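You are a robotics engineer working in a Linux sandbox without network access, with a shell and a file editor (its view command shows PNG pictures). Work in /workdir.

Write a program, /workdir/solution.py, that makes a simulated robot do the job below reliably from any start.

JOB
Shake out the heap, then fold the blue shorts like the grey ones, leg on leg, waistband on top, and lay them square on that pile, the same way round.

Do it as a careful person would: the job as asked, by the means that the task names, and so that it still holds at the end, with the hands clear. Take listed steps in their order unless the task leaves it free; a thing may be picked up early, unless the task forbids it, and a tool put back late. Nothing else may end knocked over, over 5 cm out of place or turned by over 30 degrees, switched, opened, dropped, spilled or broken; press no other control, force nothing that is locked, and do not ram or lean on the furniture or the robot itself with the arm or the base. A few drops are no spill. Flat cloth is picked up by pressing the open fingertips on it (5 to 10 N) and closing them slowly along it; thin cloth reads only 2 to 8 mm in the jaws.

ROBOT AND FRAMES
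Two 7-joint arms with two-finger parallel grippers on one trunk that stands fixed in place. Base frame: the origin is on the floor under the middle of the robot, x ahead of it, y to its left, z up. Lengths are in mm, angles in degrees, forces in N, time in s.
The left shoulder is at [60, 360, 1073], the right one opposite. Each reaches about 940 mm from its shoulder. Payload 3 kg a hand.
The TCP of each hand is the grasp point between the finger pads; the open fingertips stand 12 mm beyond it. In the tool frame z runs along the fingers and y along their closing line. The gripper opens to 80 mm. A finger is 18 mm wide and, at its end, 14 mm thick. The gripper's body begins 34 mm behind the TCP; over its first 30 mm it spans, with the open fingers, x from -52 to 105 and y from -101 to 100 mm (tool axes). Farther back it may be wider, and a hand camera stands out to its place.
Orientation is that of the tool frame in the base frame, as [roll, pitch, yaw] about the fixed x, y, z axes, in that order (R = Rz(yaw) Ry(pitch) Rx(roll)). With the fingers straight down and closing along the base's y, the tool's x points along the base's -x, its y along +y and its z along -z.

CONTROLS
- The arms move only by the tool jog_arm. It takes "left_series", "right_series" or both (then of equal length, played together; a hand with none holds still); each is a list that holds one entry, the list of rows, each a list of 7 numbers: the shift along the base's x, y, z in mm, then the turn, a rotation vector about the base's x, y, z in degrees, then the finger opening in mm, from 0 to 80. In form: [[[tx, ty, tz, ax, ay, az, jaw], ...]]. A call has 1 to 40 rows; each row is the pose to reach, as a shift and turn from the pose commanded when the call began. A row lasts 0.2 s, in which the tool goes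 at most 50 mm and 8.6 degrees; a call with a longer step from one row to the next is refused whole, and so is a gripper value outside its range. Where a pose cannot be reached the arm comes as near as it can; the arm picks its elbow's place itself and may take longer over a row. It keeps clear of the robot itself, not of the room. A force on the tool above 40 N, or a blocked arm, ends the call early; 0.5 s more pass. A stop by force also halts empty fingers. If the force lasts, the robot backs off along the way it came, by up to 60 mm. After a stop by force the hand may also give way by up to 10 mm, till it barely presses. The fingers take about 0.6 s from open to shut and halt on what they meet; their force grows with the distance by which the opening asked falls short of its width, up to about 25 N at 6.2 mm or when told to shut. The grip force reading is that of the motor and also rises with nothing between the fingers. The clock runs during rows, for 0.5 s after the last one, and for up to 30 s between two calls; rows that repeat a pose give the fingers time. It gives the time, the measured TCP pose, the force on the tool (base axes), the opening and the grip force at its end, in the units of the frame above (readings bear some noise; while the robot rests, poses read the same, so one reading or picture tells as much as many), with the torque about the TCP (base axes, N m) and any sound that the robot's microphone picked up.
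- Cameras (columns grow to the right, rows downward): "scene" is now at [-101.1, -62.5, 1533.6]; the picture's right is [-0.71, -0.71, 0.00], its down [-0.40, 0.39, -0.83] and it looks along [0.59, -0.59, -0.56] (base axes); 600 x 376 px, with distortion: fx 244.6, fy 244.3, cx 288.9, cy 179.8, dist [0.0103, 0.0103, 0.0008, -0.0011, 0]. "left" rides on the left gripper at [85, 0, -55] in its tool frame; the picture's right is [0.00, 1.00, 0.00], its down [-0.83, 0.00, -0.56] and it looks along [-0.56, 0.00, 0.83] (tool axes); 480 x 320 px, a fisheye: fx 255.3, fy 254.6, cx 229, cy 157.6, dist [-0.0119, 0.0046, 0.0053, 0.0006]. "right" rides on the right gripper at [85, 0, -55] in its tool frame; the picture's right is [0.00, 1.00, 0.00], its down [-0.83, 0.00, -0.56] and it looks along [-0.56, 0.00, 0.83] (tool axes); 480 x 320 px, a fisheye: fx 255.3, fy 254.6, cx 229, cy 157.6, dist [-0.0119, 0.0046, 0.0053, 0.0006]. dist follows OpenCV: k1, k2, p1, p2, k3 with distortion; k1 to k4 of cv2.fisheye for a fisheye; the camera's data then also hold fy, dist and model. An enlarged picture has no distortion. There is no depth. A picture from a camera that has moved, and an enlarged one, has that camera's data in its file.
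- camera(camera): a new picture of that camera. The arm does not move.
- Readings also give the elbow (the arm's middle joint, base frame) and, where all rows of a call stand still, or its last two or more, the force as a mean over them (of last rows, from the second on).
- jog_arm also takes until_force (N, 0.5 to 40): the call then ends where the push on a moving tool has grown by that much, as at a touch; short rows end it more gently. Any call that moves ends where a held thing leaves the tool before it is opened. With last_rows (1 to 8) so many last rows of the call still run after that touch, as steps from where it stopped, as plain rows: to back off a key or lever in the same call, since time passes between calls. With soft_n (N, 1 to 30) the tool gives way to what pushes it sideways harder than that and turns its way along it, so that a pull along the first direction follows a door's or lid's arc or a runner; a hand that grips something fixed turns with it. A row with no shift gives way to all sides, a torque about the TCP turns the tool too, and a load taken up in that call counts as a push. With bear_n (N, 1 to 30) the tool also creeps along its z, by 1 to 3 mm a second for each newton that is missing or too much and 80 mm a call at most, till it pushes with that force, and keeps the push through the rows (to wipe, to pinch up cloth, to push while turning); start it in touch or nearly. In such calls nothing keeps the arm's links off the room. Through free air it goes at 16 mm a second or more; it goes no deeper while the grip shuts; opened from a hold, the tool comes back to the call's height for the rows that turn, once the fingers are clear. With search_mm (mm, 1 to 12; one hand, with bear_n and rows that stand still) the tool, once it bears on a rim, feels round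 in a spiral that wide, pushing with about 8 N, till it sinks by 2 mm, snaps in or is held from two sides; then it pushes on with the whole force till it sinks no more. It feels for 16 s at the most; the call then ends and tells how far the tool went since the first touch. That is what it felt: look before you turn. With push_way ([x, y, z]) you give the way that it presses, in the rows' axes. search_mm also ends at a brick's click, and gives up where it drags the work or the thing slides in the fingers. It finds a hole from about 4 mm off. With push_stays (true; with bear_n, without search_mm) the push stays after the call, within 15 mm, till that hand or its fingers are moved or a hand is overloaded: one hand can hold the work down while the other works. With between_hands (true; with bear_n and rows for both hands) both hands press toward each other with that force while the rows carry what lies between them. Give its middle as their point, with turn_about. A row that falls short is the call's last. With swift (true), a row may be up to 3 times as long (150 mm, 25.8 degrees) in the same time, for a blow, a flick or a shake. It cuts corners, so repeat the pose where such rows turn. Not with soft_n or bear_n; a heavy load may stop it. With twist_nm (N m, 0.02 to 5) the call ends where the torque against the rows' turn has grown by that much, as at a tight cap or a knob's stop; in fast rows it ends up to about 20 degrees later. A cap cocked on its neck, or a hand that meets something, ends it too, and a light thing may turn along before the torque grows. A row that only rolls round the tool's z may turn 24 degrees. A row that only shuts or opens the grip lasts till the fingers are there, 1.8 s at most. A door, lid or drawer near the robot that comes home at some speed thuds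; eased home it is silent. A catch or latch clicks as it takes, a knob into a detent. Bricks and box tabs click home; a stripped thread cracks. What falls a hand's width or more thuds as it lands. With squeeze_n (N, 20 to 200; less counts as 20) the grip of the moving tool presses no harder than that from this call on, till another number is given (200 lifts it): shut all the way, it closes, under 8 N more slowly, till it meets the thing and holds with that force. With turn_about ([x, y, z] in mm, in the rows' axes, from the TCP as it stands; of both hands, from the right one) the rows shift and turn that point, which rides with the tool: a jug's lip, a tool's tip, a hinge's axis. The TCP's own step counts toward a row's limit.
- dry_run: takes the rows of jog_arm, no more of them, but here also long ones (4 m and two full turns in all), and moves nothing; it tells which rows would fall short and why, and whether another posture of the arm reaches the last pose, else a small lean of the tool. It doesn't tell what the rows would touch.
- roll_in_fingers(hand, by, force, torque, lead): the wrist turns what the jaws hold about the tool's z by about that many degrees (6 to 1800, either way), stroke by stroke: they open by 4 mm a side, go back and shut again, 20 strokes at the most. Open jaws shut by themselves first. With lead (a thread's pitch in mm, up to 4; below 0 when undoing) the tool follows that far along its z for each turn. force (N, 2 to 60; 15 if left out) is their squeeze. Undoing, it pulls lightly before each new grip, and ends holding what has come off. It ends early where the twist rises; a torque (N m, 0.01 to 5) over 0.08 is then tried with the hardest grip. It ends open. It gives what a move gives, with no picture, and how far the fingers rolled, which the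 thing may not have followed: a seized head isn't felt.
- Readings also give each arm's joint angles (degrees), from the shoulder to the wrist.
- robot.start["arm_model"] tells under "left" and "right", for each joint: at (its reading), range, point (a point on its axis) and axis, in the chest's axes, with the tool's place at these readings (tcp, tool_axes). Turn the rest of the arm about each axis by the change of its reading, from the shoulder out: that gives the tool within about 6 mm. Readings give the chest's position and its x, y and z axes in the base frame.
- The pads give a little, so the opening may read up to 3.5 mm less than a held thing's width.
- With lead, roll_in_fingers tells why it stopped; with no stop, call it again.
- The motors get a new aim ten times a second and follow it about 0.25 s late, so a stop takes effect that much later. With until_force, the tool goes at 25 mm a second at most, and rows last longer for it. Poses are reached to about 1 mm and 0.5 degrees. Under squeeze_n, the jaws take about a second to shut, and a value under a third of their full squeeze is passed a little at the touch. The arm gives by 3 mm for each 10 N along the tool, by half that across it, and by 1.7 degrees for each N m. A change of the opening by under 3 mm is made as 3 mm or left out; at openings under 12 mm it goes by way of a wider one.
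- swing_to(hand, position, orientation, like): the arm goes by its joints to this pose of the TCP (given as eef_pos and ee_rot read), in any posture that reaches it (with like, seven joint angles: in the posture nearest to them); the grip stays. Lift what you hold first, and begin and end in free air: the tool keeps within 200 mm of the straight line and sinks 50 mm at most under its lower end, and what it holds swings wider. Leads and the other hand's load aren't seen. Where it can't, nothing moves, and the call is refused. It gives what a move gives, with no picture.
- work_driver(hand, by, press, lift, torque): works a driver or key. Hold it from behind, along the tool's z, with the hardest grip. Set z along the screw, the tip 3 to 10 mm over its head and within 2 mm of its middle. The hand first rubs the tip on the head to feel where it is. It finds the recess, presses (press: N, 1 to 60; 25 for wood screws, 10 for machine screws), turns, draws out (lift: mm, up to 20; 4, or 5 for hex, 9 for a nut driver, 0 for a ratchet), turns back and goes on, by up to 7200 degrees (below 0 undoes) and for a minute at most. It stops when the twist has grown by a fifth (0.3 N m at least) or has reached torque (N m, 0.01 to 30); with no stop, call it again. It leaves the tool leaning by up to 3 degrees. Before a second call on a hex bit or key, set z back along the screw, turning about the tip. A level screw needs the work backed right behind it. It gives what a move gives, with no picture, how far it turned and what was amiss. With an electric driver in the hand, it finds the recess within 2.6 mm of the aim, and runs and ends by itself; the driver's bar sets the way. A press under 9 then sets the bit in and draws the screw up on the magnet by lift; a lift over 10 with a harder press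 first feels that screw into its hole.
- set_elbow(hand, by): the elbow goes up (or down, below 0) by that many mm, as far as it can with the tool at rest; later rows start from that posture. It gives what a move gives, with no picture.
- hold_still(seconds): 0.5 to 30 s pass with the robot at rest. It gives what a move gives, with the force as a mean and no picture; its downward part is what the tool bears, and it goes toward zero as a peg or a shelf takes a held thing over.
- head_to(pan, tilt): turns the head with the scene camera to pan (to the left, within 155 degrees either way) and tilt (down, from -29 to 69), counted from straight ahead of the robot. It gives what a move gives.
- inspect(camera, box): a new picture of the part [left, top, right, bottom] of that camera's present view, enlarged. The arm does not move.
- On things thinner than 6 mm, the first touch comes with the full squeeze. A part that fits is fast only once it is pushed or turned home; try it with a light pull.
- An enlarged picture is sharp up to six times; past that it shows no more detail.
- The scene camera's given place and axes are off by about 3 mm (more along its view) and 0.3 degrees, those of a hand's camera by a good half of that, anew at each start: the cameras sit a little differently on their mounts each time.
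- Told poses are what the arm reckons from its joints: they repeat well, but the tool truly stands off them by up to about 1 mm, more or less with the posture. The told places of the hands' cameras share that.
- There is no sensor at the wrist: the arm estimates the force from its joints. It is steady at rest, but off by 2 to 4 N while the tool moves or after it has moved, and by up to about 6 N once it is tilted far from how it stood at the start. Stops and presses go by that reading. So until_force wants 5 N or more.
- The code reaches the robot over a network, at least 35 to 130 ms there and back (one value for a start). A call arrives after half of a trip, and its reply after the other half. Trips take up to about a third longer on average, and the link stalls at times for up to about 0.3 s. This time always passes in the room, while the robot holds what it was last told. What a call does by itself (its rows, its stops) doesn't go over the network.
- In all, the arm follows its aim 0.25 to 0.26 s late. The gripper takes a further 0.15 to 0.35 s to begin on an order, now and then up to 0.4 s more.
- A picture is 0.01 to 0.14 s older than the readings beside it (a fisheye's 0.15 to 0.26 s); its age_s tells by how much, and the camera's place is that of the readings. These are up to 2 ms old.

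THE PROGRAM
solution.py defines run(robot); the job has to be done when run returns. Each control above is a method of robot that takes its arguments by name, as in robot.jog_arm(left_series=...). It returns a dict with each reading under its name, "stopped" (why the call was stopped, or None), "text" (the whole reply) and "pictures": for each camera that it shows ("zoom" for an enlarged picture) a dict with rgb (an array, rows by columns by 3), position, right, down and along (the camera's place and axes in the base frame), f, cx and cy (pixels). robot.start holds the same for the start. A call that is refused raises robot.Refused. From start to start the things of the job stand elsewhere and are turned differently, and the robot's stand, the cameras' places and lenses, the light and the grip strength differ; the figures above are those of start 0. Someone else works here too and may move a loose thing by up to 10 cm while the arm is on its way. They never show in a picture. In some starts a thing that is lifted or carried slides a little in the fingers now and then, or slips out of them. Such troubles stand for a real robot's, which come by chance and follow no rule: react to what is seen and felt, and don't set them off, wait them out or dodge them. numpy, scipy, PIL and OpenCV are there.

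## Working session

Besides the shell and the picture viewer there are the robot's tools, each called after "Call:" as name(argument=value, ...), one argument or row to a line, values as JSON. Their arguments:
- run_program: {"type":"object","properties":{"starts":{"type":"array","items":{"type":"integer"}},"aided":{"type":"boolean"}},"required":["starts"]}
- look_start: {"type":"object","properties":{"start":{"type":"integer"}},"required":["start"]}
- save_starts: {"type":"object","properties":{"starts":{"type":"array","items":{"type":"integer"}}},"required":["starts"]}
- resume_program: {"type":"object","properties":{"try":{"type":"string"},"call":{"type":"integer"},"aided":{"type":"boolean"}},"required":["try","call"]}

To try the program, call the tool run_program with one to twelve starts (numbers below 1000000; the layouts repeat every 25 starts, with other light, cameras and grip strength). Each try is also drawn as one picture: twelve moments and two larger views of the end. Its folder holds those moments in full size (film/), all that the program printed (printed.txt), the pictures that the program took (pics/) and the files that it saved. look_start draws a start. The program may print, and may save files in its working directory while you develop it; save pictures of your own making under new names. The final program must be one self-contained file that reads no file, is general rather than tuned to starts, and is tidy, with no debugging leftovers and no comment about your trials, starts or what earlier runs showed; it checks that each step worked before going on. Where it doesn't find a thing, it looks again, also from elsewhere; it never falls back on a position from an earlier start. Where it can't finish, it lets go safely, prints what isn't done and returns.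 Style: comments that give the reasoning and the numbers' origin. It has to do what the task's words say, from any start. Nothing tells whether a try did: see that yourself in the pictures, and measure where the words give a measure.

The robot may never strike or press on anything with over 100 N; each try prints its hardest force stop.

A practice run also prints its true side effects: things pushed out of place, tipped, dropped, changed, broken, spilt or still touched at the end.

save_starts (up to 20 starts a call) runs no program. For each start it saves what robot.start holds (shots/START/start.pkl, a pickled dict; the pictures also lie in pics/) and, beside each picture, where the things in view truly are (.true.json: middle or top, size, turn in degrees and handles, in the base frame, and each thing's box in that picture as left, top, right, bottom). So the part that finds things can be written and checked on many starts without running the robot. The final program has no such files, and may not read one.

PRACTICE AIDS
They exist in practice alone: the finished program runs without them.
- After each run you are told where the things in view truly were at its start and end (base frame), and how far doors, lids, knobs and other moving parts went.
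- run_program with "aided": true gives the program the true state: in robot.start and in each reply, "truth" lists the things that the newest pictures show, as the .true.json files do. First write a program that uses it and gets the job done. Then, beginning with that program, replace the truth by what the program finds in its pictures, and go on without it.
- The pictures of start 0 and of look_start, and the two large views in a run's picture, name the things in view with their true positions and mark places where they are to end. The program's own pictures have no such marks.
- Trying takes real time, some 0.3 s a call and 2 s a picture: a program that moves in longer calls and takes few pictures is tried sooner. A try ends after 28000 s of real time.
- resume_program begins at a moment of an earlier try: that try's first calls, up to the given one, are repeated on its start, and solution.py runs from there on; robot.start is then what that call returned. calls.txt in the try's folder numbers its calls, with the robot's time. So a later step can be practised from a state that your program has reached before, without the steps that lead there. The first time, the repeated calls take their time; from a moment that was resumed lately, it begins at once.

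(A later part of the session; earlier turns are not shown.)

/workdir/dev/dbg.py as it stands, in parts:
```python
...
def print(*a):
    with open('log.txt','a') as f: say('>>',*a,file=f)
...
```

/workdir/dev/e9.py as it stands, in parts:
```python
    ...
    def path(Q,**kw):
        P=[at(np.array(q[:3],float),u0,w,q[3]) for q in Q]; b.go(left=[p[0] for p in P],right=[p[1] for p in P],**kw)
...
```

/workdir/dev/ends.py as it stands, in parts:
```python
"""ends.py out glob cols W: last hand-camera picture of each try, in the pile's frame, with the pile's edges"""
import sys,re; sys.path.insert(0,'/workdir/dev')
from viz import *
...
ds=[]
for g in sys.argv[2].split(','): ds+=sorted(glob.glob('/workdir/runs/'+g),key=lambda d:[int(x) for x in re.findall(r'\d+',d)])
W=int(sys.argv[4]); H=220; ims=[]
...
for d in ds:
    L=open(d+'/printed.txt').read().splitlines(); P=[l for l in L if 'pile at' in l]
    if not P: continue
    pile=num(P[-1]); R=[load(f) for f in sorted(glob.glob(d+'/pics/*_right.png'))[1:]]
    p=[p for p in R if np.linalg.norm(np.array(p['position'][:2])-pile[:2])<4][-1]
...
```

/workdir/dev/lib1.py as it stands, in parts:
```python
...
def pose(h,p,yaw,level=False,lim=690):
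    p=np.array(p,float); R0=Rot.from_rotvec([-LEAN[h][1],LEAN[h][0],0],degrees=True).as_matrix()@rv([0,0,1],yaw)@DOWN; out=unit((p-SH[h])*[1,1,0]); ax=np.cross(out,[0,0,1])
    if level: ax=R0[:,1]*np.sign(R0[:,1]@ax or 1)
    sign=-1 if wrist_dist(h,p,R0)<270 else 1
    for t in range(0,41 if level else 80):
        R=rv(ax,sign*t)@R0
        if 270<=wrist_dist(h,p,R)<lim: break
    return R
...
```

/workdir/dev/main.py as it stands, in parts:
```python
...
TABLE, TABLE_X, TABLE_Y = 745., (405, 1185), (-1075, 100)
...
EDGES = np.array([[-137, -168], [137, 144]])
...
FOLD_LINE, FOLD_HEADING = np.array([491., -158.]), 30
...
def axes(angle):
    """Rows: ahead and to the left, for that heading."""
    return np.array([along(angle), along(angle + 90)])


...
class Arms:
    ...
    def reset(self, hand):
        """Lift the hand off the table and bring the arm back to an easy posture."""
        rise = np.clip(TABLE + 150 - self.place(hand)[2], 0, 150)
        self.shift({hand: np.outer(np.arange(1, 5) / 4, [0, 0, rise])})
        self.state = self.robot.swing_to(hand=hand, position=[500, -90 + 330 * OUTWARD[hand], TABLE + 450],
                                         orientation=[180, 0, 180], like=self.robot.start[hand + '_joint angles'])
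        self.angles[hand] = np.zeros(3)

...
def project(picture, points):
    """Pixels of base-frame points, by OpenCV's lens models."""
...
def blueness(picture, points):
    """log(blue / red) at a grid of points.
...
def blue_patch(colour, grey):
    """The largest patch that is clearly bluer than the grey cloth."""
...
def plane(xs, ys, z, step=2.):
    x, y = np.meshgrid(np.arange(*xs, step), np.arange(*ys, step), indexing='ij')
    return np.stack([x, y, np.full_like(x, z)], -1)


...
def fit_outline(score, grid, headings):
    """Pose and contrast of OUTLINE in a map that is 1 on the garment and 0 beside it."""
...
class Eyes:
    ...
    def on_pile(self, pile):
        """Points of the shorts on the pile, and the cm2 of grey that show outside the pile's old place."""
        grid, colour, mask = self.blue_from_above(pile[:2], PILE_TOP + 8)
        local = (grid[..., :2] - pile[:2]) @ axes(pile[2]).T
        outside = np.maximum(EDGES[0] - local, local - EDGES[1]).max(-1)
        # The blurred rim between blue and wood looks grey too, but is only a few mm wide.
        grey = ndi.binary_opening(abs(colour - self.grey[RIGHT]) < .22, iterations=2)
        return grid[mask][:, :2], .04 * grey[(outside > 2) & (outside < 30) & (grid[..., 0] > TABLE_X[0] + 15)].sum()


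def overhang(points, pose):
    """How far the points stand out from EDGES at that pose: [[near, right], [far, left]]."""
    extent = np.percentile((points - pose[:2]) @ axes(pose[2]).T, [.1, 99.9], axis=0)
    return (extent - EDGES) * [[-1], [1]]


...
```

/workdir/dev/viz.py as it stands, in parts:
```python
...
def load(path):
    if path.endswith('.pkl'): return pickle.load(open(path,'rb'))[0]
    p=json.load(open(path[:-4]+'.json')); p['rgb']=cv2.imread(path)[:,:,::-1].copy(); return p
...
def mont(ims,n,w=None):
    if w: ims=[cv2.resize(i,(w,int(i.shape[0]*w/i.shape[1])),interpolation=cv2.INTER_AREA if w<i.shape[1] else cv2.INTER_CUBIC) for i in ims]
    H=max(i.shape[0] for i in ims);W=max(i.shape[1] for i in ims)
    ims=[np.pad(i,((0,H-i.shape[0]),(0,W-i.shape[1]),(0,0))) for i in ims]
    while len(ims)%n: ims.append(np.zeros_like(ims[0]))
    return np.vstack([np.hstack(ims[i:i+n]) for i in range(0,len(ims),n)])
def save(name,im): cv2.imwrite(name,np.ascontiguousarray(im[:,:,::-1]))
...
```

View /workdir/v2.png

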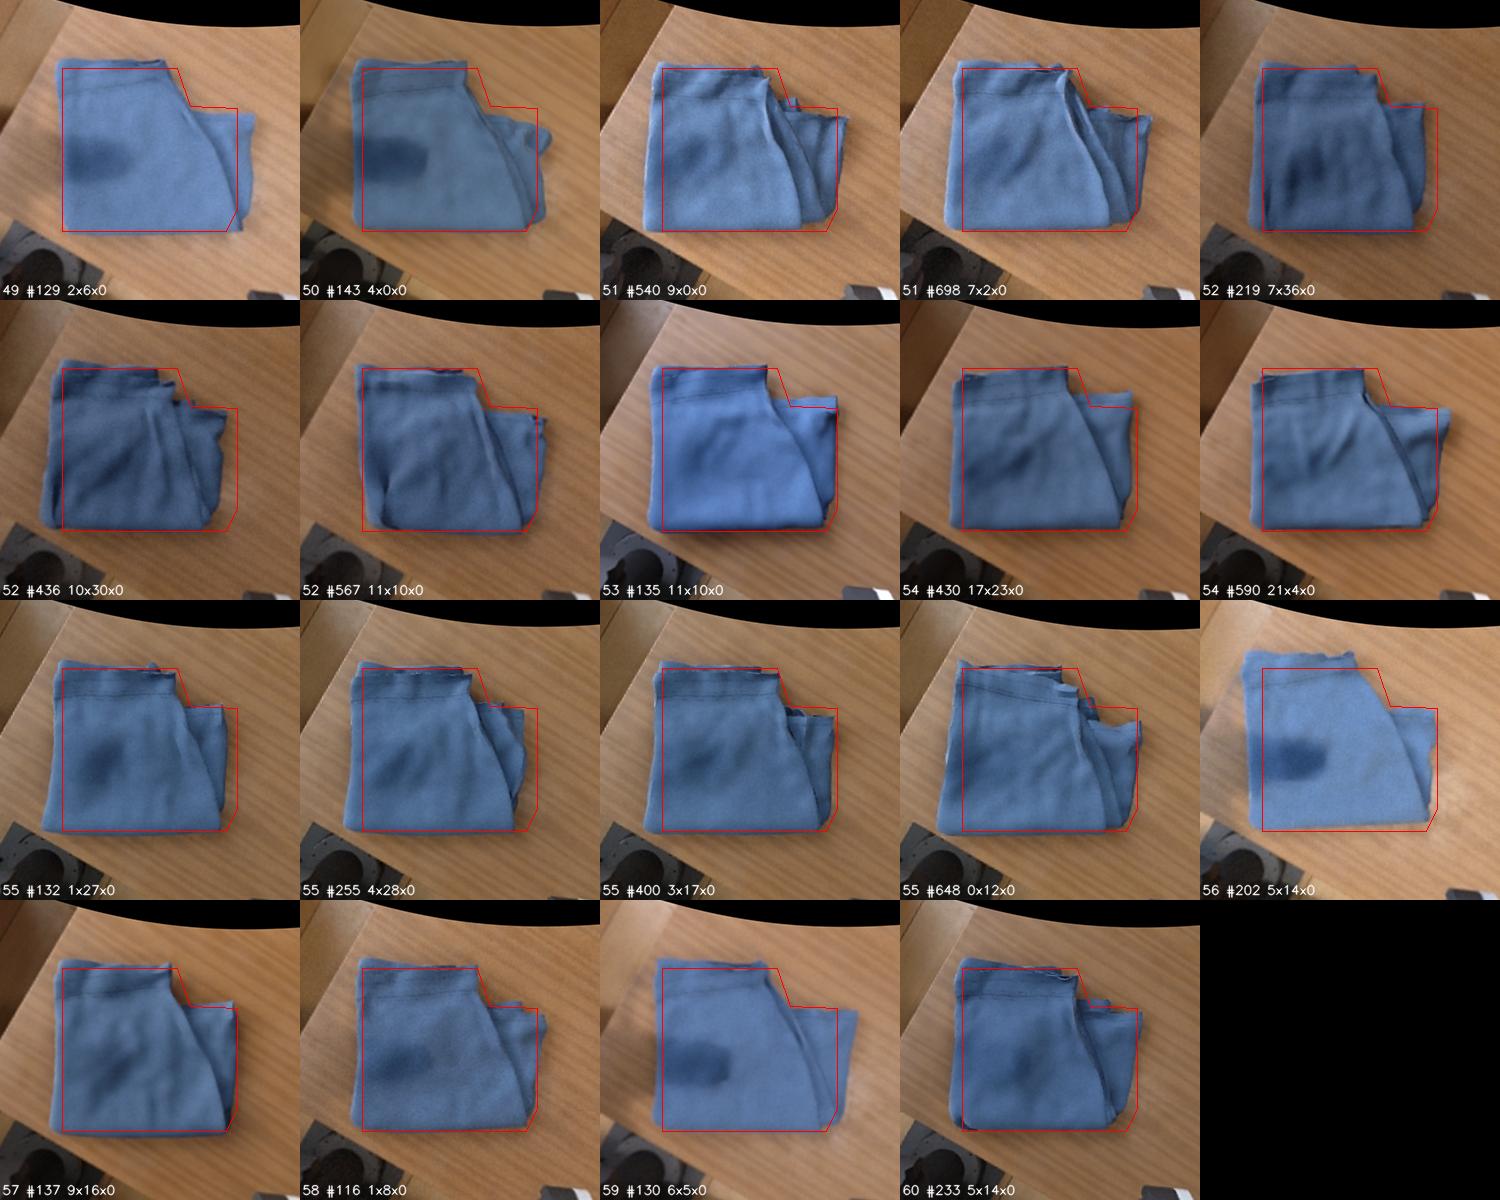

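```bash
cd /workdir; cp solution.py dev/main.py; cat > dev/slant.py <<'E'
import sys,re; sys.path.insert(0,'/workdir/dev')
from viz import *
import main
from main import *
ds=[]
for g in sys.argv[1].split(','): ds+=sorted(glob.glob('/workdir/runs/'+g),key=lambda d:[int(x) for x in re.findall(r'\d+',d)])
exp=np.r_[FOLD_LINE+[127,-35]@axes(30),30]
num=lambda s:np.array([float(x) for x in s[s.rindex('[')+1:s.rindex(']')].split()])
def edges(pts,pose):
    l=(pts-pose[:2])@axes(pose[2]).T
    us=np.arange(-90,101,10); L=[l[abs(l[:,0]-u)<3,1].max() for u in us]
    vs=np.arange(-90,101,10); N=[l[abs(l[:,1]-v)<3,0].min() for v in vs]
    vf=np.arange(0,111,10); F=[l[abs(l[:,1]-v)<3,0].max() for v in vf]
    a=lambda x,y:np.degrees(np.arctan(np.polyfit(x,y,1)[0]))
    lo,hi=np.percentile(l,[.1,99.9],axis=0)
    gaps=[np.linalg.norm(l-c,axis=1).min() for c in ([EDGES[0,0],EDGES[1,1]],[EDGES[1,0],EDGES[1,1]])]
    return pose[2]+a(us,L),pose[2]-a(vs,N),pose[2]-a(vf,F),gaps
for d in ds:
    L=open(d+'/printed.txt').read().splitlines(); name=d.split('/')[-1]
    R=[(f,load(f)) for f in sorted(glob.glob(d+'/pics/*_right.png'))[1:]]
    T=[(f,p) for f,p in R if np.linalg.norm(np.array(p['position'][:2])-exp[:2])<4]
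    S=[k for k,l in enumerate(L) if l.startswith('folded: ')]
    for (f,p),k in zip(T,S):
        g=plane((TABLE_X[0]-20,exp[0]+300),(exp[1]-330,exp[1]+330),755); c=blueness(p,g)
        m=blue_patch(c,np.nanpercentile(c,30)+.65); pose,_=fit_outline(m.astype(float),g,30+np.arange(-32,33,4)); pts=g[m][:,:2]
        pose[:2]+=np.diff(overhang(pts,pose),axis=0)[0]/2@axes(pose[2])
        try: le,ne,fe,gaps=edges(pts,pose)
        except Exception as e: print(name,'x'); continue
        s=f"{name} #{f.split('/')[-1][:3]} size {overhang(pts,pose).sum(0).round()} head {pose[2]:.1f} left {le:.1f} near {ne:.1f} far {fe:.1f} skew {le-ne:+.1f} gaps {np.round(gaps)}"
        if k+2<len(L) and L[k+2].startswith('on the pile'):
            pile=num(L[k+1]); Q=[(f2,p2) for f2,p2 in R if f2>f and np.linalg.norm(np.array(p2['position'][:2])-pile[:2])<4][:3]
            Q=[q for q in Q if int(q[0].split('/')[-1][:3])<int(f.split('/')[-1][:3])+45]
            p2=Q[-1][1]; g=plane((pile[0]-230,pile[0]+300),(pile[1]-330,pile[1]+330),785); c=blueness(p2,g)
            pts=g[blue_patch(c,np.nanpercentile(c,30)+.65)][:,:2]
            try:
                le,ne,fe,gaps=edges(pts,pile)
                s+=f" | pile {overhang(pts,pile).ravel().round()} left {le-pile[2]:+.1f} near {ne-pile[2]:+.1f} far {fe-pile[2]:+.1f} gaps {np.round(gaps)}"
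            except Exception: s+=' | x'
        print(s)
E
python3 dev/slant.py '032*,033*'; diff runs/032_start37/solution.py solution.py | head -150
```

```text
032_start37 #128 size [ 4. -8.] head 29.9 left 22.9 near 29.2 far 25.2 skew -6.4 gaps [ 9. 40.] | pile [  6. -14.  -6.   2.] left -7.0 near +2.6 far -3.9 gaps [ 8. 37.]
032_start38 #195 size [  2. -13.] head 24.8 left 24.3 near 27.9 far 17.8 skew -3.6 gaps [ 9. 18.] | pile [ -5. -11.   3.   3.] left -1.5 near +2.7 far -3.8 gaps [ 9. 15.]
032_start39 #159 size [ -7. -21.] head 27.5 left 26.5 near 28.5 far 30.4 skew -2.0 gaps [14. 28.] | pile [ -8. -24.   6.  -2.] left +0.2 near +3.1 far +3.7 gaps [15. 12.]
032_start40 #202 size [-18.  -2.] head 29.2 left 18.9 near 28.2 far 35.7 skew -9.3 gaps [23. 48.] | pile [ -5. -20.   7.  15.] left -0.4 near +3.8 far +9.6 gaps [ 6. 27.]
032_start40 #354 size [ 0. 35.] head 19.6 left 17.6 near 26.2 far 36.7 skew -8.6 gaps [10. 41.]
032_start40 #378 size [ 29. -14.] head 27.5 left 28.8 near 26.2 far 23.6 skew +2.6 gaps [40. 14.]
032_start40 #402 size [19. 23.] head 20.8 left 30.3 near 23.2 far 24.1 skew +7.1 gaps [37.  6.]
032_start41 #136 size [ -6. -15.] head 29.7 left 31.3 near 29.5 far 26.0 skew +1.8 gaps [18. 14.] | pile [ -0. -14.  -5.  -2.] left +2.4 near +2.3 far -0.2 gaps [12. 12.]
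032_start42 #201 size [ -7. -19.] head 29.3 left 30.2 near 29.4 far 27.9 skew +0.8 gaps [19. 19.] | pile [  4. -19.  -7.   9.] left +4.9 near +4.8 far +2.8 gaps [ 4. 15.]
032_start43 #185 size [ -7. -22.] head 27.1 left 25.0 near 28.4 far 25.9 skew -3.4 gaps [22. 21.]
032_start43 #215 size [ 2. 17.] head 31.7 left 32.8 near 32.0 far 33.4 skew +0.8 gaps [13.  1.]
032_start43 #240 size [ 8. 80.] head 2.6 left 8.9 near 22.6 far 2.6 skew -13.6 gaps [44.  1.]
032_start43 #361 size [ -6. -31.] head 27.7 left 21.9 near 28.6 far 23.5 skew -6.7 gaps [22. 40.]
032_start43 #386 size [29. 51.] head 42.1 left 44.9 near 42.2 far 46.4 skew +2.7 gaps [18. 32.]
032_start44 #141 size [14. -1.] head 26.9 left 27.5 near 28.9 far 37.1 skew -1.5 gaps [ 3. 11.] | pile [ 6. -7.  3. 11.] left +0.4 near +2.9 far +6.1 gaps [2. 4.]
032_start45 #140 size [ 2. 32.] head 24.0 left 20.9 near 26.7 far 32.5 skew -5.8 gaps [14. 10.]
032_start45 #168 size [26. 21.] head 28.2 left 25.1 near 26.5 far 30.1 skew -1.4 gaps [26.  1.]
032_start45 #194 size [ 22. -14.] head 12.0 left 11.5 near 22.8 far 25.9 skew -11.3 gaps [13. 21.]
032_start46 #128 size [-10.  -2.] head 30.0 left 23.3 near 27.7 far 26.8 skew -4.4 gaps [24. 28.] | pile [-11. -18.  -4.   6.] left -3.5 near -0.8 far -2.0 gaps [17. 15.]
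032_start47 #127 size [14. -2.] head 32.3 left 34.7 near 31.0 far 26.2 skew +3.8 gaps [9. 3.] | pile [ 3. -9.  9.  3.] left +2.8 near -0.2 far -1.1 gaps [12.  3.]
032_start48 #134 size [ 5. 33.] head 24.0 left 23.1 near 28.3 far 32.0 skew -5.2 gaps [7. 6.]
032_start48 #161 size [-7. 38.] head 28.8 left 16.1 near 25.8 far 30.2 skew -9.7 gaps [21. 31.]
032_start48 #187 size [ 8. 30.] head 17.5 left 15.5 near 22.4 far 28.4 skew -6.8 gaps [ 0. 17.]
032_start48 #379 size [-3.  9.] head 24.1 left 21.9 near 28.1 far 22.6 skew -6.1 gaps [20. 10.] | pile [-1. -4. -5. 28.] left +3.5 near +8.1 far +6.4 gaps [17. 19.]
033_start49 #129 size [ 2. -6.] head 31.5 left 32.2 near 31.1 far 28.5 skew +1.1 gaps [16.  6.] | pile [  0.  10.   9. -14.] left -3.4 near -1.7 far -4.5 gaps [24. 22.]
033_start50 #143 size [-4.  0.] head 29.5 left 31.4 near 28.9 far 28.0 skew +2.5 gaps [16. 11.] | pile [-7. -1.  0. -4.] left +1.6 near +0.7 far -0.9 gaps [19. 13.]
033_start51 #540 size [-9. -0.] head 26.9 left 25.6 near 31.0 far 26.3 skew -5.4 gaps [ 7. 15.] | pile [-0.  6.  3. 13.] left -2.9 near +5.9 far +8.2 gaps [11. 14.]
033_start51 #698 size [-6.  2.] head 26.6 left 25.6 near 30.7 far 25.4 skew -5.1 gaps [ 7. 11.] | pile [3. 9. 1. 0.] left +1.5 near +7.1 far +6.7 gaps [12. 13.]
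033_start52 #219 size [ -7. -36.] head 27.4 left 27.4 near 28.3 far 25.4 skew -0.9 gaps [24. 27.]
033_start52 #436 size [-10. -30.] head 26.4 left 25.3 near 27.9 far 23.9 skew -2.6 gaps [21. 32.]
033_start52 #567 size [-11. -10.] head 28.6 left 34.4 near 26.1 far 29.7 skew +8.3 gaps [38.  6.] | pile [ -9. -13.  -4.  -4.] left +7.2 near -1.8 far +4.1 gaps [38. 11.]
033_start53 #135 size [-11. -10.] head 32.1 left 30.0 near 32.2 far 28.9 skew -2.3 gaps [16. 22.] | pile [ -8.   1.  -7. -15.] left -2.7 near +0.2 far -3.4 gaps [22. 31.]
033_start54 #430 size [-17. -23.] head 30.7 left 28.7 near 30.5 far 35.0 skew -1.8 gaps [21. 32.]
033_start54 #590 size [-21.   4.] head 30.8 left 30.3 near 30.6 far 35.0 skew -0.3 gaps [17. 22.] | pile [-12.  -9.  -4.  -4.] left +0.5 near +0.4 far +1.8 gaps [22. 20.]
033_start55 #132 size [ -1. -27.] head 27.6 left 27.0 near 29.9 far 23.9 skew -2.9 gaps [13. 27.]
033_start55 #255 size [ -4. -28.] head 28.8 left 28.2 near 29.4 far 26.3 skew -1.2 gaps [18. 30.]
033_start55 #400 size [ -3. -17.] head 29.2 left 26.6 near 29.8 far 25.7 skew -3.2 gaps [11. 28.] | pile [-11.   2.  15. -12.] left -7.1 near -1.1 far +5.1 gaps [26. 40.]
033_start55 #648 size [ 0. 12.] head 31.5 left 22.5 near 30.9 far 28.4 skew -8.4 gaps [ 6. 31.] | pile [-4. -4. -2. 22.] left -6.8 near +3.0 far +2.5 gaps [ 2. 18.]
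033_start56 #202 size [  5. -14.] head 33.1 left 33.2 near 33.1 far 27.4 skew +0.1 gaps [11. 13.] | pile [  8. -10.  -3. -12.] left -0.2 near +3.2 far -3.6 gaps [13. 21.]
033_start57 #137 size [  9. -16.] head 30.6 left 29.0 near 29.4 far 24.4 skew -0.5 gaps [13. 22.] | pile [  2.  -4.  -1. -13.] left -0.8 near -0.4 far -4.8 gaps [14. 28.]
033_start58 #116 size [-1. -8.] head 30.1 left 28.9 near 31.6 far 23.1 skew -2.8 gaps [15. 16.] | pile [-6. -6.  2. -8.] left -2.0 near +1.7 far -5.5 gaps [17. 21.]
033_start59 #130 size [-6.  5.] head 28.5 left 30.6 near 29.3 far 26.0 skew +1.3 gaps [14.  3.] | pile [-2. -7. -3.  7.] left +1.9 near +3.3 far +0.2 gaps [7. 2.]
033_start60 #233 size [ -5. -14.] head 28.2 left 27.2 near 30.0 far 22.0 skew -2.8 gaps [18. 18.] | pile [-12.  -3.  11.  -5.] left -1.7 near -2.7 far -8.7 gaps [23. 27.]
34,35c34,35
< # A folded grey pair from above, as (towards the waistband, to the left). The notch is where
< # the leg, which is wider than the waistband, shows from underneath.
---
> # The flat top of a folded grey pair from above, as (towards the waistband, to the left). The
> # notch is where the legs, which are wider than the waistband, show from underneath.
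37,42c37,38
< # How far the blue edges may stand out from that outline, as [[near, right], [far, left]].
< # The task allows 25 mm off the edges and 15 sticking out; OUTLINE lies 6 mm inside the pile's
< # rounded rim, and on the right, where the pile's hem corner is, 15 mm.
< LEAST_OUT, MOST_OUT = np.array([[-12, 4], [-12, -12]]), np.array([[21, 30], [19, 17]])
< # Length and width of the folded shorts: within the task's 25 mm of the pile's 274 x 300.
< SIZE, SIZE_SLACK = np.array([274, 303]), np.array([20, 13])
---
> # Its edges as [[near, right], [far, left]], with the rounded rim and the lower leg's hem corner.
> EDGES = np.array([[-137, -168], [137, 144]])
48c44
< LAST_BEGINNING = 800
---
> LAST_BEGINNING = 1500
497c493
<         """Points of the shorts on the pile, and the cm2 of grey that show 25 to 50 mm beside them."""
---
>         """Points of the shorts on the pile, and the cm2 of grey that show outside the pile's old place."""
499,501c495,499
<         gap = ndi.distance_transform_edt(~mask, sampling=2)
<         beside = (gap > 25) & (gap < 50) & (grid[..., 0] > TABLE_X[0] + 20)
<         return grid[mask][:, :2], .04 * (abs(colour[beside] - self.grey[RIGHT]) < .12).sum()
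---
>         local = (grid[..., :2] - pile[:2]) @ axes(pile[2]).T
>         outside = np.maximum(EDGES[0] - local, local - EDGES[1]).max(-1)
>         # The blurred rim between blue and wood looks grey too, but is only a few mm wide.
>         grey = ndi.binary_opening(abs(colour - self.grey[RIGHT]) < .22, iterations=2)
>         return grid[mask][:, :2], .04 * grey[(outside > 2) & (outside < 30) & (grid[..., 0] > TABLE_X[0] + 15)].sum()
505,507c503,505
<     """How far the points stand out from OUTLINE at that pose: [[near, right], [far, left]]."""
<     low, high = np.percentile((points - pose[:2]) @ axes(pose[2]).T, [.1, 99.9], axis=0)
<     return np.array([OUTLINE.min(0) - low, high - OUTLINE.max(0)])
---
>     """How far the points stand out from EDGES at that pose: [[near, right], [far, left]]."""
>     extent = np.percentile((points - pose[:2]) @ axes(pose[2]).T, [.1, 99.9], axis=0)
>     return (extent - EDGES) * [[-1], [1]]
511,512c509,510
<     """The cm2 of OUTLINE at that pose, 20 mm clear of its rim and notch, that the points leave bare."""
<     inner = np.array([(u, v) for u in range(-110, 111, 10) for v in range(-110, 121, 10) if u < 45 or v > -25])
---
>     """The cm2 of OUTLINE at that pose, 30 mm clear of its rim and notch, that the points leave bare."""
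>     inner = np.array([(u, v) for u in range(-100, 101, 10) for v in range(-110, 111, 10) if u < 40 or v > -25])
591c589
<         # Slack between the hem corners lets the legs hang apart instead of pulling them into a rope.
---
>         # With slack between the two hem corners the waistband sinks into view as the lowest edge.
680,681c678,679
<     # The legs go over the table's near edge first, and the shorts are drawn up over it: the
<     # weight of what still hangs keeps them taut, and the waistband ends well within reach.
---
>     # Spread out flat once, hems first, the legs lie smooth. The waistband is then carried back
>     # over them, so that it ends within both arms' reach and no leg hangs off the table.
705,707c703,706
<     # The arc ends 22 mm short of the mirror point, which the bend takes up. It is flatter than a
<     # half circle, so as not to drag the lower half, and bows towards the robot, to slacken the leg.
<     arc = [[*(middle + (11 + (reach - 11) * np.cos(t)) * across - 70 * np.sin(t) * along(heading)),
---
>     # The arc ends 34 mm short of the mirror point: the pinch draws the shorts 13 mm its way, which
>     # counts twice, and the bend takes up the rest. It is flatter than a half circle, so as not
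>     # to drag the lower half, and bows towards the robot, to slacken the leg.
>     arc = [[*(middle + (17 + (reach - 17) * np.cos(t)) * across - 70 * np.sin(t) * along(heading)),
738c737,738
<         fold, ends = corner[:2] + far_corners(local[(local[:, 1] > -18) & (local[:, 1] < 205)]) @ axes(corner[2])
---
>         # Cloth beyond the corner is the upper end overshooting; a grip there would miss the lower.
>         fold, ends = corner[:2] + far_corners(local[(local[:, 1] > 4) & (local[:, 1] < 205)]) @ axes(corner[2])
743,744c743,744
<         # Leaning 17 degrees apart, the two grippers' bodies have room only 140 mm from each other.
<         grips = edge_grips(fold, ends, 22 + deeper, (18, 24), 17)
---
>         # The hands lean 17 degrees apart to leave room between their bodies.
>         grips = edge_grips(fold, ends, 22 + deeper, (18, 20), 17)
753,757c753,754
< def fold_across(arms, splay):
<     """Shake the legs onto each other, lay them down and bring the waistband over them.
< 
<     The lower half is laid along FOLD_HEADING, the upper one turned from it by splay.
<     """
---
> def fold_across(arms):
>     """Shake the legs onto each other, lay them down and bring the waistband over them."""
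786c783,784
<     carry([(-13, 230, 0), (52, 205, 0), (137, 145, 0), (207, 70, 0), (227, 28, 0)], 25, FOLD_HEADING + splay)
---
>     # The flared side's weight skews the upper half to the right; 6 degrees to the left square it.
>     carry([(-13, 230, 0), (52, 205, 0), (137, 145, 0), (207, 70, 0), (227, 28, 0)], 25, FOLD_HEADING + 6)
791,811c789,797
< def fold_to_size(arms, eyes, corner):
<     """Fold across, again if need be, till the shorts have the pile's size; returns their pose and points."""
<     expected = np.r_[FOLD_LINE + [127, -35] @ axes(FOLD_HEADING), FOLD_HEADING]
<     splay = 3
<     for _ in range(3):
<         take_folded_band(arms, eyes, corner)
<         fold_across(arms, splay)
<         pose, points = eyes.folded(expected, TABLE + 10)
<         size, bare = np.ptp(OUTLINE, axis=0) + overhang(points, pose).sum(0), bare_area(points, pose)
<         print(f'folded: {size[0]:.0f} mm long, {size[1]:.0f} mm wide, {bare} cm2 of the outline bare')
<         # With no time to begin again, a rougher fold on the pile is better than none.
<         slack = SIZE_SLACK + (15 if arms.state['t'] > LAST_BEGINNING else 0)
<         if (abs(size - SIZE) <= slack).all() and bare <= 6:
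<             return pose, points
<         if abs(size - SIZE).max() > 70:
<             break
<         # A degree of splay moves the waistband, 227 mm from the fold, 4 mm sideways.
<         splay = np.clip(splay + (SIZE[1] - size[1]) / 4, -1, 7)
<         corner = np.r_[FOLD_LINE + [254, -92] @ axes(FOLD_HEADING), FOLD_HEADING]
<         arms.park([RIGHT])
<     raise Trouble("the folded shorts do not have the pile's size and shape")
---
> def check_fold(arms, eyes):
>     """Pose and points of the folded shorts, if they have about the size and shape of the grey ones."""
>     pose, points = eyes.folded(np.r_[FOLD_LINE + [127, -35] @ axes(FOLD_HEADING), FOLD_HEADING], TABLE + 10)
>     excess, bare = overhang(points, pose).sum(0), bare_area(points, pose)
>     print(f'folded: length {excess[0]:+.0f} mm, width {excess[1]:+.0f} mm off the grey ones, {bare} cm2 bare')
>     # The task allows 25 mm. With no time to begin again, a rougher fold on the pile is better than none.
>     if abs(excess).max() > (40 if arms.state['t'] > LAST_BEGINNING else 22) or bare > 6:
>         raise Trouble("the folded shorts do not have the pile's size and shape")
>     return pose, points
828,829c814,815
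<     # centre of weight, (-20, 17), by the squared radius of gyration, 10300 mm2, over the arm.
<     arm = grip - [-20, 17]
---
>     # centre of weight, (-20, 5), by the squared radius of gyration, 10300 mm2, over the arm.
>     arm = grip - [-20, 5]
832,833c818,819
<     # The pinched corner shortens the cloth a little, and the spare width belongs on the right.
<     goal = pile[:2] + (grip + [-9, -8]) @ axes(pile[2])
---
>     # The towed corner stretches and springs back, so the hand goes about 12 mm past its place.
>     goal = pile[:2] + (grip + [-10, -6]) @ axes(pile[2])
856c842
<     """Returns what is amiss with the shorts on the pile, or None. The hand ends high above them."""
---
>     """Tow the shorts onto the pile, pat them smooth and measure them; the hand ends high above them."""
858c844
<     pat_smooth(arms, pose, [(110, -25)], TABLE)
---
>     pat_smooth(arms, pose, [(110, -35)], TABLE)
862c848
<     along_folds = [(-112, -85), (-112, 5), (-112, 95), (-45, 90), (25, 90)]
---
>     along_folds = [(-112, -100), (-112, -5), (-112, 90), (-45, 85), (25, 85)]
864c850
<     points, grey = eyes.on_pile(pile)
```

```bash
cd /workdir; cat > dev/crease.py <<'E'
import sys,re; sys.path.insert(0,'/workdir/dev')
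from viz import *
import main
from main import *
ds=[]
for g in sys.argv[1].split(','): ds+=sorted(glob.glob('/workdir/runs/'+g),key=lambda d:[int(x) for x in re.findall(r'\d+',d)])
num=lambda s:np.array([float(x) for x in s[s.rindex('[')+1:s.rindex(']')].split()])
ims=[]
for d in ds:
    L=open(d+'/printed.txt').read().splitlines(); P=[l for l in L if 'pile at' in l]
    if not P: continue
    pile=num(P[-1]); R=[load(f) for f in sorted(glob.glob(d+'/pics/*_right.png'))[1:]]
    Q=[p for p in R if np.linalg.norm(np.array(p['position'][:2])-pile[:2])<4]
    if not Q: continue
    p=Q[-1]
    U,V=np.meshgrid(np.arange(160,-160,-2.),np.arange(160,-190,-2.),indexing='ij')
    xy=np.stack([U,V],-1)@axes(pile[2])+pile[:2]
    uv=main.project(p,np.dstack([xy,np.full_like(U,785)])).astype(np.float32); o=cv2.remap(p['rgb'],uv[...,0],uv[...,1],cv2.INTER_LINEAR)
    b=ndi.gaussian_filter(np.log(o[...,2]+3.),1.5)
    th=ndi.grey_closing(b,footprint=cv2.getStructuringElement(cv2.MORPH_ELLIPSE,(23,23)))-b
    reg=(U>-110)&(U<70)&(V<115)&(V>-20)
    a=[.04*(th[reg]>t).sum() for t in (.2,.3,.4,.5)]
    print(d.split('/')[-1],np.round(a,1),round(th[reg].max(),2))
    v=np.hstack([o,np.dstack([np.clip(th*400*(.5+.5*reg),0,255).astype(np.uint8)]*3)]).copy()
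    cv2.putText(v,d.split('start')[-1],(2,14),0,.5,(255,255,255),1,cv2.LINE_AA); ims.append(v)
save('v3.png',mont(ims,4))
E
python3 dev/crease.py '032*,033*'
```

```text
032_start37 [3.9 0.3 0.  0. ] 0.31
032_start38 [0. 0. 0. 0.] 0.15
032_start39 [0. 0. 0. 0.] 0.17
032_start40 [8.2 0.6 0.  0. ] 0.31
032_start41 [6.7 0.7 0.  0. ] 0.31
032_start42 [5.6 0.  0.  0. ] 0.28
032_start44 [0. 0. 0. 0.] 0.14
032_start46 [0. 0. 0. 0.] 0.16
032_start47 [0. 0. 0. 0.] 0.15
032_start48 [4.2 0.  0.  0. ] 0.29
033_start49 [4.8 2.  0.  0. ] 0.38
033_start50 [11.6  6.5  2.9  0. ] 0.47
033_start51 [15.1  3.2  0.   0. ] 0.39
033_start52 [39.8 27.1 19.3 13.9] 1.23
033_start53 [5.6 0.  0.  0. ] 0.25
033_start54 [2.1 0.  0.  0. ] 0.26
033_start55 [2.9 0.  0.  0. ] 0.25
033_start56 [3.9 0.  0.  0. ] 0.27
033_start57 [5.7 2.3 0.1 0. ] 0.4
033_start58 [3.3 0.  0.  0. ] 0.3
033_start59 [1.4 0.  0.  0. ] 0.21
033_start60 [13.9  0.   0.   0. ] 0.27
```

View /workdir/v3.png

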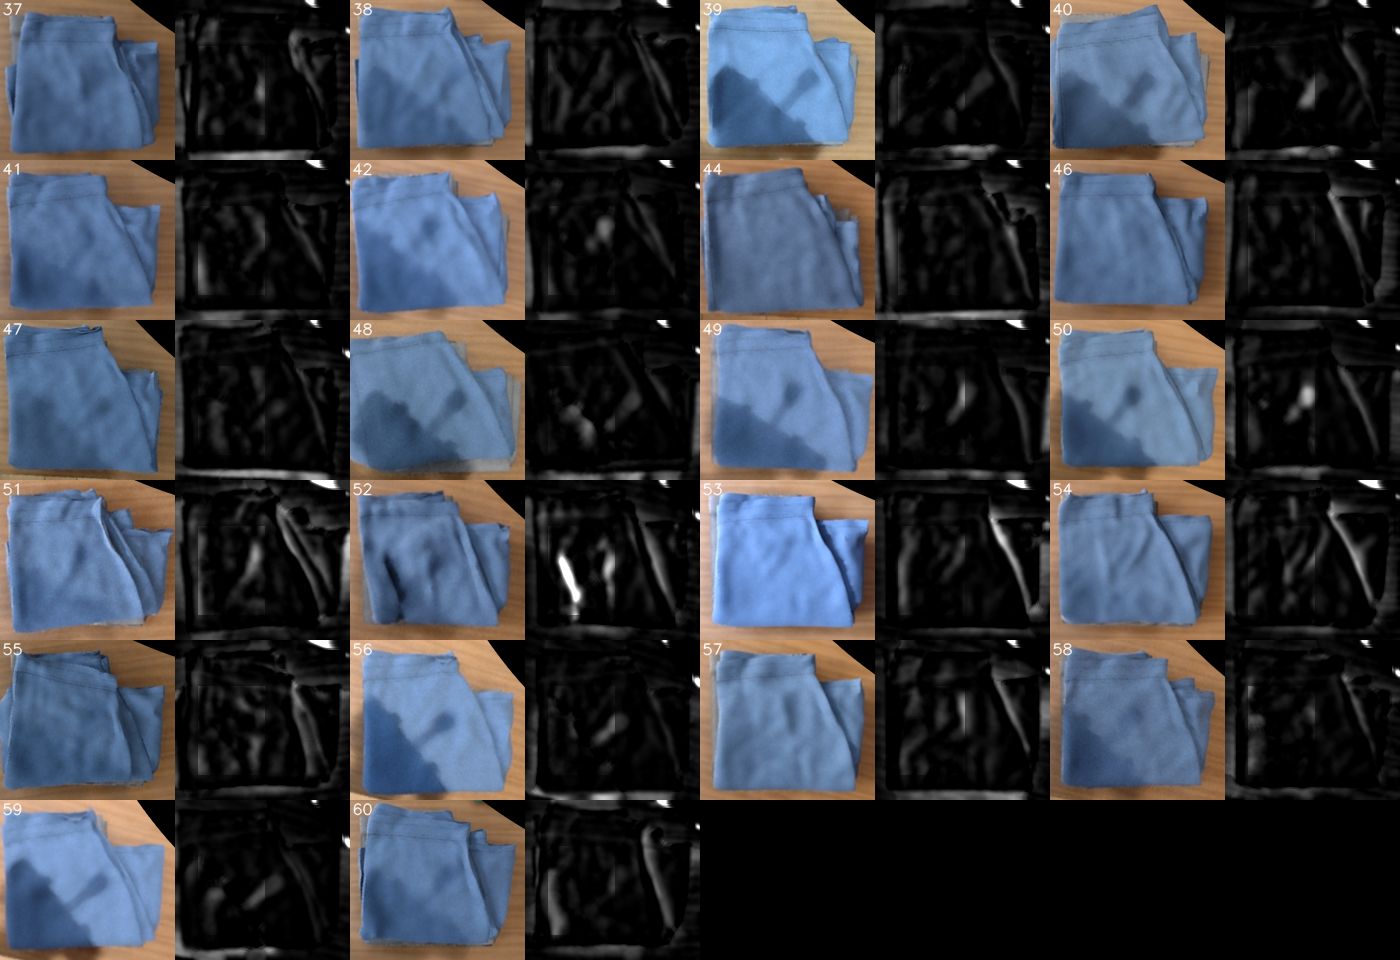

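```bash
cd /workdir; for n in 51 52 54 55 56; do echo "== $n"; grep -n -B4 -e 'lost the cloth' -e 'left the tool' -e 'out of the' -e 'not come out' -e 'is only' runs/033_start$n/printed.txt | cut -c1-150; done; cat dev/mock.py | head -80
```

```text
== 51
14-hanging from one hand: 426 mm long
15-hanging from one hand: 690 mm long
16-two corners held: 625 mm apart, hanging 399 mm deep, 309 mm wide at the bottom, lowest -200 mm off the middle
17-far edge: 354 mm wide, bulging by 13 mm
18:trouble: the right hand has lost the cloth
--
21-two corners held: 616 mm apart, hanging 417 mm deep, 393 mm wide at the bottom, lowest -189 mm off the middle
22-far edge: 354 mm wide, bulging by 30 mm
23-waistband held: 337 mm between the hands
24-far edge: 371 mm wide, bulging by 1 mm
25:trouble: the far edge is only 371 mm wide
== 52
1-hanging from one hand: 535 mm long
2:trouble: stopped in row 19 (right hand): the held thing left the tool; the commanded pose is now the measured one
--
16-trouble: the folded shorts do not have the pile's size and shape
17-hanging from one hand: 390 mm long
18-hanging from one hand: 603 mm long
19-two corners held: 606 mm apart, hanging 276 mm deep, 321 mm wide at the bottom, lowest 53 mm off the middle
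20:trouble: the right hand has lost the cloth
== 54
5-hanging from one hand: 564 mm long
6-two corners held: 614 mm apart, hanging 393 mm deep, 216 mm wide at the bottom, lowest -127 mm off the middle
7-two corners held: 698 mm apart, hanging 465 mm deep, 360 mm wide at the bottom, lowest 6 mm off the middle
8-far edge: 356 mm wide, bulging by 0 mm
9:trouble: the cloth at [759. -58.] is out of the left hand's reach
--
17-waistband held: 391 mm between the hands
18-far edge: 470 mm wide, bulging by 18 mm
19-two corners held: 543 mm apart, hanging 411 mm deep, 108 mm wide at the bottom, lowest -97 mm off the middle
20-two corners held: 534 mm apart, hanging 411 mm deep, 171 mm wide at the bottom, lowest -52 mm off the middle
21:trouble: the waistband does not come out straight
22-hanging from one hand: 535 mm long
23:trouble: stopped in row 18 (right hand): the held thing left the tool; the commanded pose is now the measured one
--
31-folded: length -17 mm, width -23 mm off the grey ones, 0 cm2 bare
32-trouble: the folded shorts do not have the pile's size and shape
33-hanging from one hand: 535 mm long
34-hanging from one hand: 705 mm long
35:trouble: the right hand has lost the cloth
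== 55
34-on the pile: edges out by [-11.   2.  15. -12.] mm (near, right, far, left), 0 cm2 of the pile bare, 0 cm2 of it out of place
35-trouble: the shorts do not lie square on the pile
36-hanging from one hand: 535 mm long
37-hanging from one hand: 702 mm long
38:trouble: the right hand has lost the cloth
== 56
1-hanging from one hand: 535 mm long
2-hanging from one hand: 705 mm long
3-two corners held: 616 mm apart, hanging 480 mm deep, 333 mm wide at the bottom, lowest 40 mm off the middle
4-far edge: 364 mm wide, bulging by 3 mm
5:trouble: the right hand has lost the cloth
"""Offline stand-in: checks row limits and reach, and paints a blue patch where .shape() says."""
import sys, os, pickle, copy, numpy as np, cv2, importlib.util
sys.path.insert(0,'/workdir/dev')
from scipy.spatial.transform import Rotation as Rot
import kin, viz
class Refused(Exception): pass
class Mock:
    Refused=Refused
    def __init__(s,k=0,useik=True):
        s.start=pickle.load(open(f'/workdir/shots/{k}/start.pkl','rb')); s.t=0; s.useik=useik
        s.p={h:np.array(s.start[h+'_eef_pos']) for h in kin.SH}; s.R={h:Rot.from_euler('xyz',s.start[h+'_ee_rot'],degrees=True).as_matrix() for h in kin.SH}
        s.q={h:np.array(s.start[h+'_joint angles']) for h in kin.SH}; s.w={h:80. for h in kin.SH}; s.pan,s.tilt=s.start['head pan, tilt']; s.n=0; s.hangs=0; s.pile=np.array([(619,-710,6),(633,-816,0),(604,-785,15),(687,-693,14),(626,-790,-10),(572,-700,-9)][k%6],float)
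    def reply(s,stopped=None,pics=None):
        r={'t':round(s.t,1),'stopped':stopped,'text':'','pictures':pics or {},'truth':[{'name':'blue shorts','own_corners':[[430,70,746],[430,-480,746],[750,-360,746],[750,0,746]],'neck':[450,-210,746],'lies_open':.5,'top_z':760},{'name':'folded grey shorts','centre':[660,-790,769],'yaw':-85}]}; s.n+=1
        for h in kin.SH:
            r[h+'_eef_pos']=list(s.p[h]); r[h+'_ee_rot']=list(Rot.from_matrix(s.R[h]).as_euler('xyz',degrees=True)); r[h+'_width']=max(s.w[h],5.); r[h+'_contact_force']=[0,0,0]; r[h+'_gripper_force']=22 if s.n%5 else 5; r[h+'_joint angles']=list(s.q[h]); r[h+'_elbow']=list(kin.fk(h,s.q[h],True)[2][3])
        return r
    def jog_arm(s,left_series=None,right_series=None,until_force=None,swift=False,**kw):
        stopped=None; ser={h:x[0] for h,x in(('left',left_series),('right',right_series)) if x}
        assert len({len(x) for x in ser.values()})==1
        for h,rows in ser.items():
            assert 1<=len(rows)<=40
            pp=np.zeros(3);pr=Rot.identity(); p0,R0=s.p[h].copy(),s.R[h].copy(); bad=0
            for i,r in enumerate(rows):
                k=3 if swift else 1; rr=Rot.from_rotvec(r[3:6],degrees=True)
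                assert 0<=r[6]<=80
                if np.linalg.norm(np.array(r[:3])-pp)>50*k or np.degrees((rr*pr.inv()).magnitude())>8.6*k: raise Refused(f'{h} row {i} step {np.linalg.norm(np.array(r[:3])-pp)} {np.degrees((rr*pr.inv()).magnitude())}')
                pp=np.array(r[:3]);pr=rr; s.p[h]=p0+pp; s.R[h]=rr.as_matrix()@R0; s.w[h]=r[6]
                if s.useik and (i%3==2 or i==len(rows)-1):
                    s.q[h],e=kin.ik(h,s.p[h],s.R[h],s.q[h])
                    if e>3 and not bad: bad=1; print('  MOCK unreachable',h,s.p[h].round(),s.q[h].round(),round(e))
                if until_force and (s.p[h][2]<(793 if s.p[h][1]<-560 else 761) or (len(ser)==2 and i>len(rows)*(.2 if len(rows)<5 else .4 if len(rows)<10 else .65))): stopped='force'; break
                low=min((s.p[h]+s.R[h]@[x,y,z])[2] for x in(-52,105) for y in(-100,100) for z in(-34,-64))
                if low<(785 if s.p[h][1]<-560 else 750) and s.p[h][0]>400 and not bad: bad=1; print('  MOCK body low',h,s.p[h].round(),round(low))
        A,B=[np.vstack([np.linspace(a,b,8) for a,b in zip(P[3:],P[4:]+[s.p[h]-s.R[h][:,2]*100])]) for h in kin.SH for P in[kin.fk(h,s.q[h],True)[2]]]
        d=np.linalg.norm(A[:,None]-B,axis=-1).min()
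        if d<178: print('  MOCK arms close',round(d),s.p['left'].round(),s.p['right'].round())
        s.t+=0.2*len(rows)+0.6
        return s.reply(stopped)
    def hold_still(s,seconds): s.t+=seconds; return s.reply()
    def swing_to(s,hand,position,orientation,like):
        s.p[hand]=np.array(position,float); s.R[hand]=Rot.from_euler('xyz',orientation,degrees=True).as_matrix(); s.q[hand],e=kin.ik(hand,s.p[hand],s.R[hand],np.array(like)); print('  swing',hand,s.q[hand].round(),round(e)); return s.reply()
    def head_to(s,pan,tilt): s.pan,s.tilt=pan,tilt; s.t+=1; return s.reply()
    def set_elbow(s,hand,by): return s.reply()
    def cam(s,c):
        p=copy.deepcopy(s.start['pictures'][c])
        if c=='scene':
            R=Rot.from_euler('yz',[s.tilt,s.pan],degrees=True).as_matrix(); p.update(position=np.array([-90,-25,1513.]),along=R[:,0],right=-R[:,1],down=-R[:,2])
        else:
            R=s.R[c]; p.update(position=s.p[c]+R@[85,0,-55],right=R@[0,1,0],down=R@[-.8273,0,-.5617],along=R@[-.5617,0,.8273])
        return p
    def polys(s):
        f=sys._getframe(); st=[]; loc={}
        while f: st.append(f.f_code.co_name); loc.setdefault(f.f_code.co_name,f.f_locals); f=f.f_back
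        import main
        Z=lambda P,z=748: np.c_[np.array(P,float),np.full(len(P),z)]
        pile=Z(main.OUTLINE@main.axes(s.pile[2])+s.pile[:2],777); out=[(pile,(170,170,170))]; B=(90,130,185)
        g=s.p['right']; m=(g+s.p['left'])/2
        if 'hang_and_trail' in st: P=np.array([g+[0,-60,0],g+[0,60,0],g+[0,60,-400],g+[0,0,-(430 if g[2]<1400 else 640)],g+[0,-60,-400]])
        elif 'hanging' in st and 'fold_across' in st: P=np.array([g,s.p['left'],s.p['left']-[0,0,450],g-[0,0,450]])
        elif 'hanging' in st:
            s.hangs+=1
            P=m+np.array([[0,280,0],[0,-280,0],[0,-140,-420]]) if s.hangs<=1 else m+np.array([[0,280,0],[0,-280,0],[0,-180,-420],[0,180,-420]])
        elif 'take_heap' in st and getattr(s,'onpile',0): P=pile+[0,0,8]
        elif 'take_heap' in st: P=Z([[540,-250],[720,-250],[720,-470],[540,-470]],790)
        elif 'hold_by_hems' in st: P=Z([[820,80],[820,-480],[540,-290]])
        elif 'take_tip' in st: P=Z([[510,-110],[650,-300],[570,-450],[480,-250]])
        elif 'take_far_corners' in st: P=Z([[720,-10],[740,-378],[410,-480],[410,80]] if loc['take_far_corners']['least_width']<300 else [[780,85],[780,-465],[410,-380],[410,0]])
        elif 'fold_leg_on_leg' in st: P=Z([[680,70],[680,-300],[415,-385],[415,140]])
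        elif 'uncover_band' in st: P=Z([[685,-125],[685,-300],[415,-385],[415,-125],[650,80],[640,-120]])
        elif 'take_folded_band' in st: P=Z([[685,-125],[685,-300],[415,-385],[415,0]]) if loc['take_folded_band']['corner'][2]<25 else Z(np.array([[0,0],[0,182],[-270,182],[-270,-100]])@main.axes(30)+loc['take_folded_band']['corner'][:2])
        elif 'lay_on_pile' in st and 'pile' not in st: P=Z((main.OUTLINE*[1.04,1.1]+[0,-12 if s.t>400 else 25])@main.axes(s.pile[2])+s.pile[:2],785); s.onpile=True
        elif 'check_fold' not in st: return out
        else: P=Z(main.OUTLINE*[1.04,1.1]@main.axes(31)+[620,-122],755)
        return out+[(P,B)]
    def paint(s,p):
        p['rgb'][:]=(200,150,100)
        for P,c in s.polys():
            D=np.vstack([np.linspace(a,b,10) for a,b in zip(P,np.roll(P,-1,0))])
            cv2.fillPoly(p['rgb'],[np.clip(viz.project(p,D),-5000,5000).astype(np.int32)],c)
```

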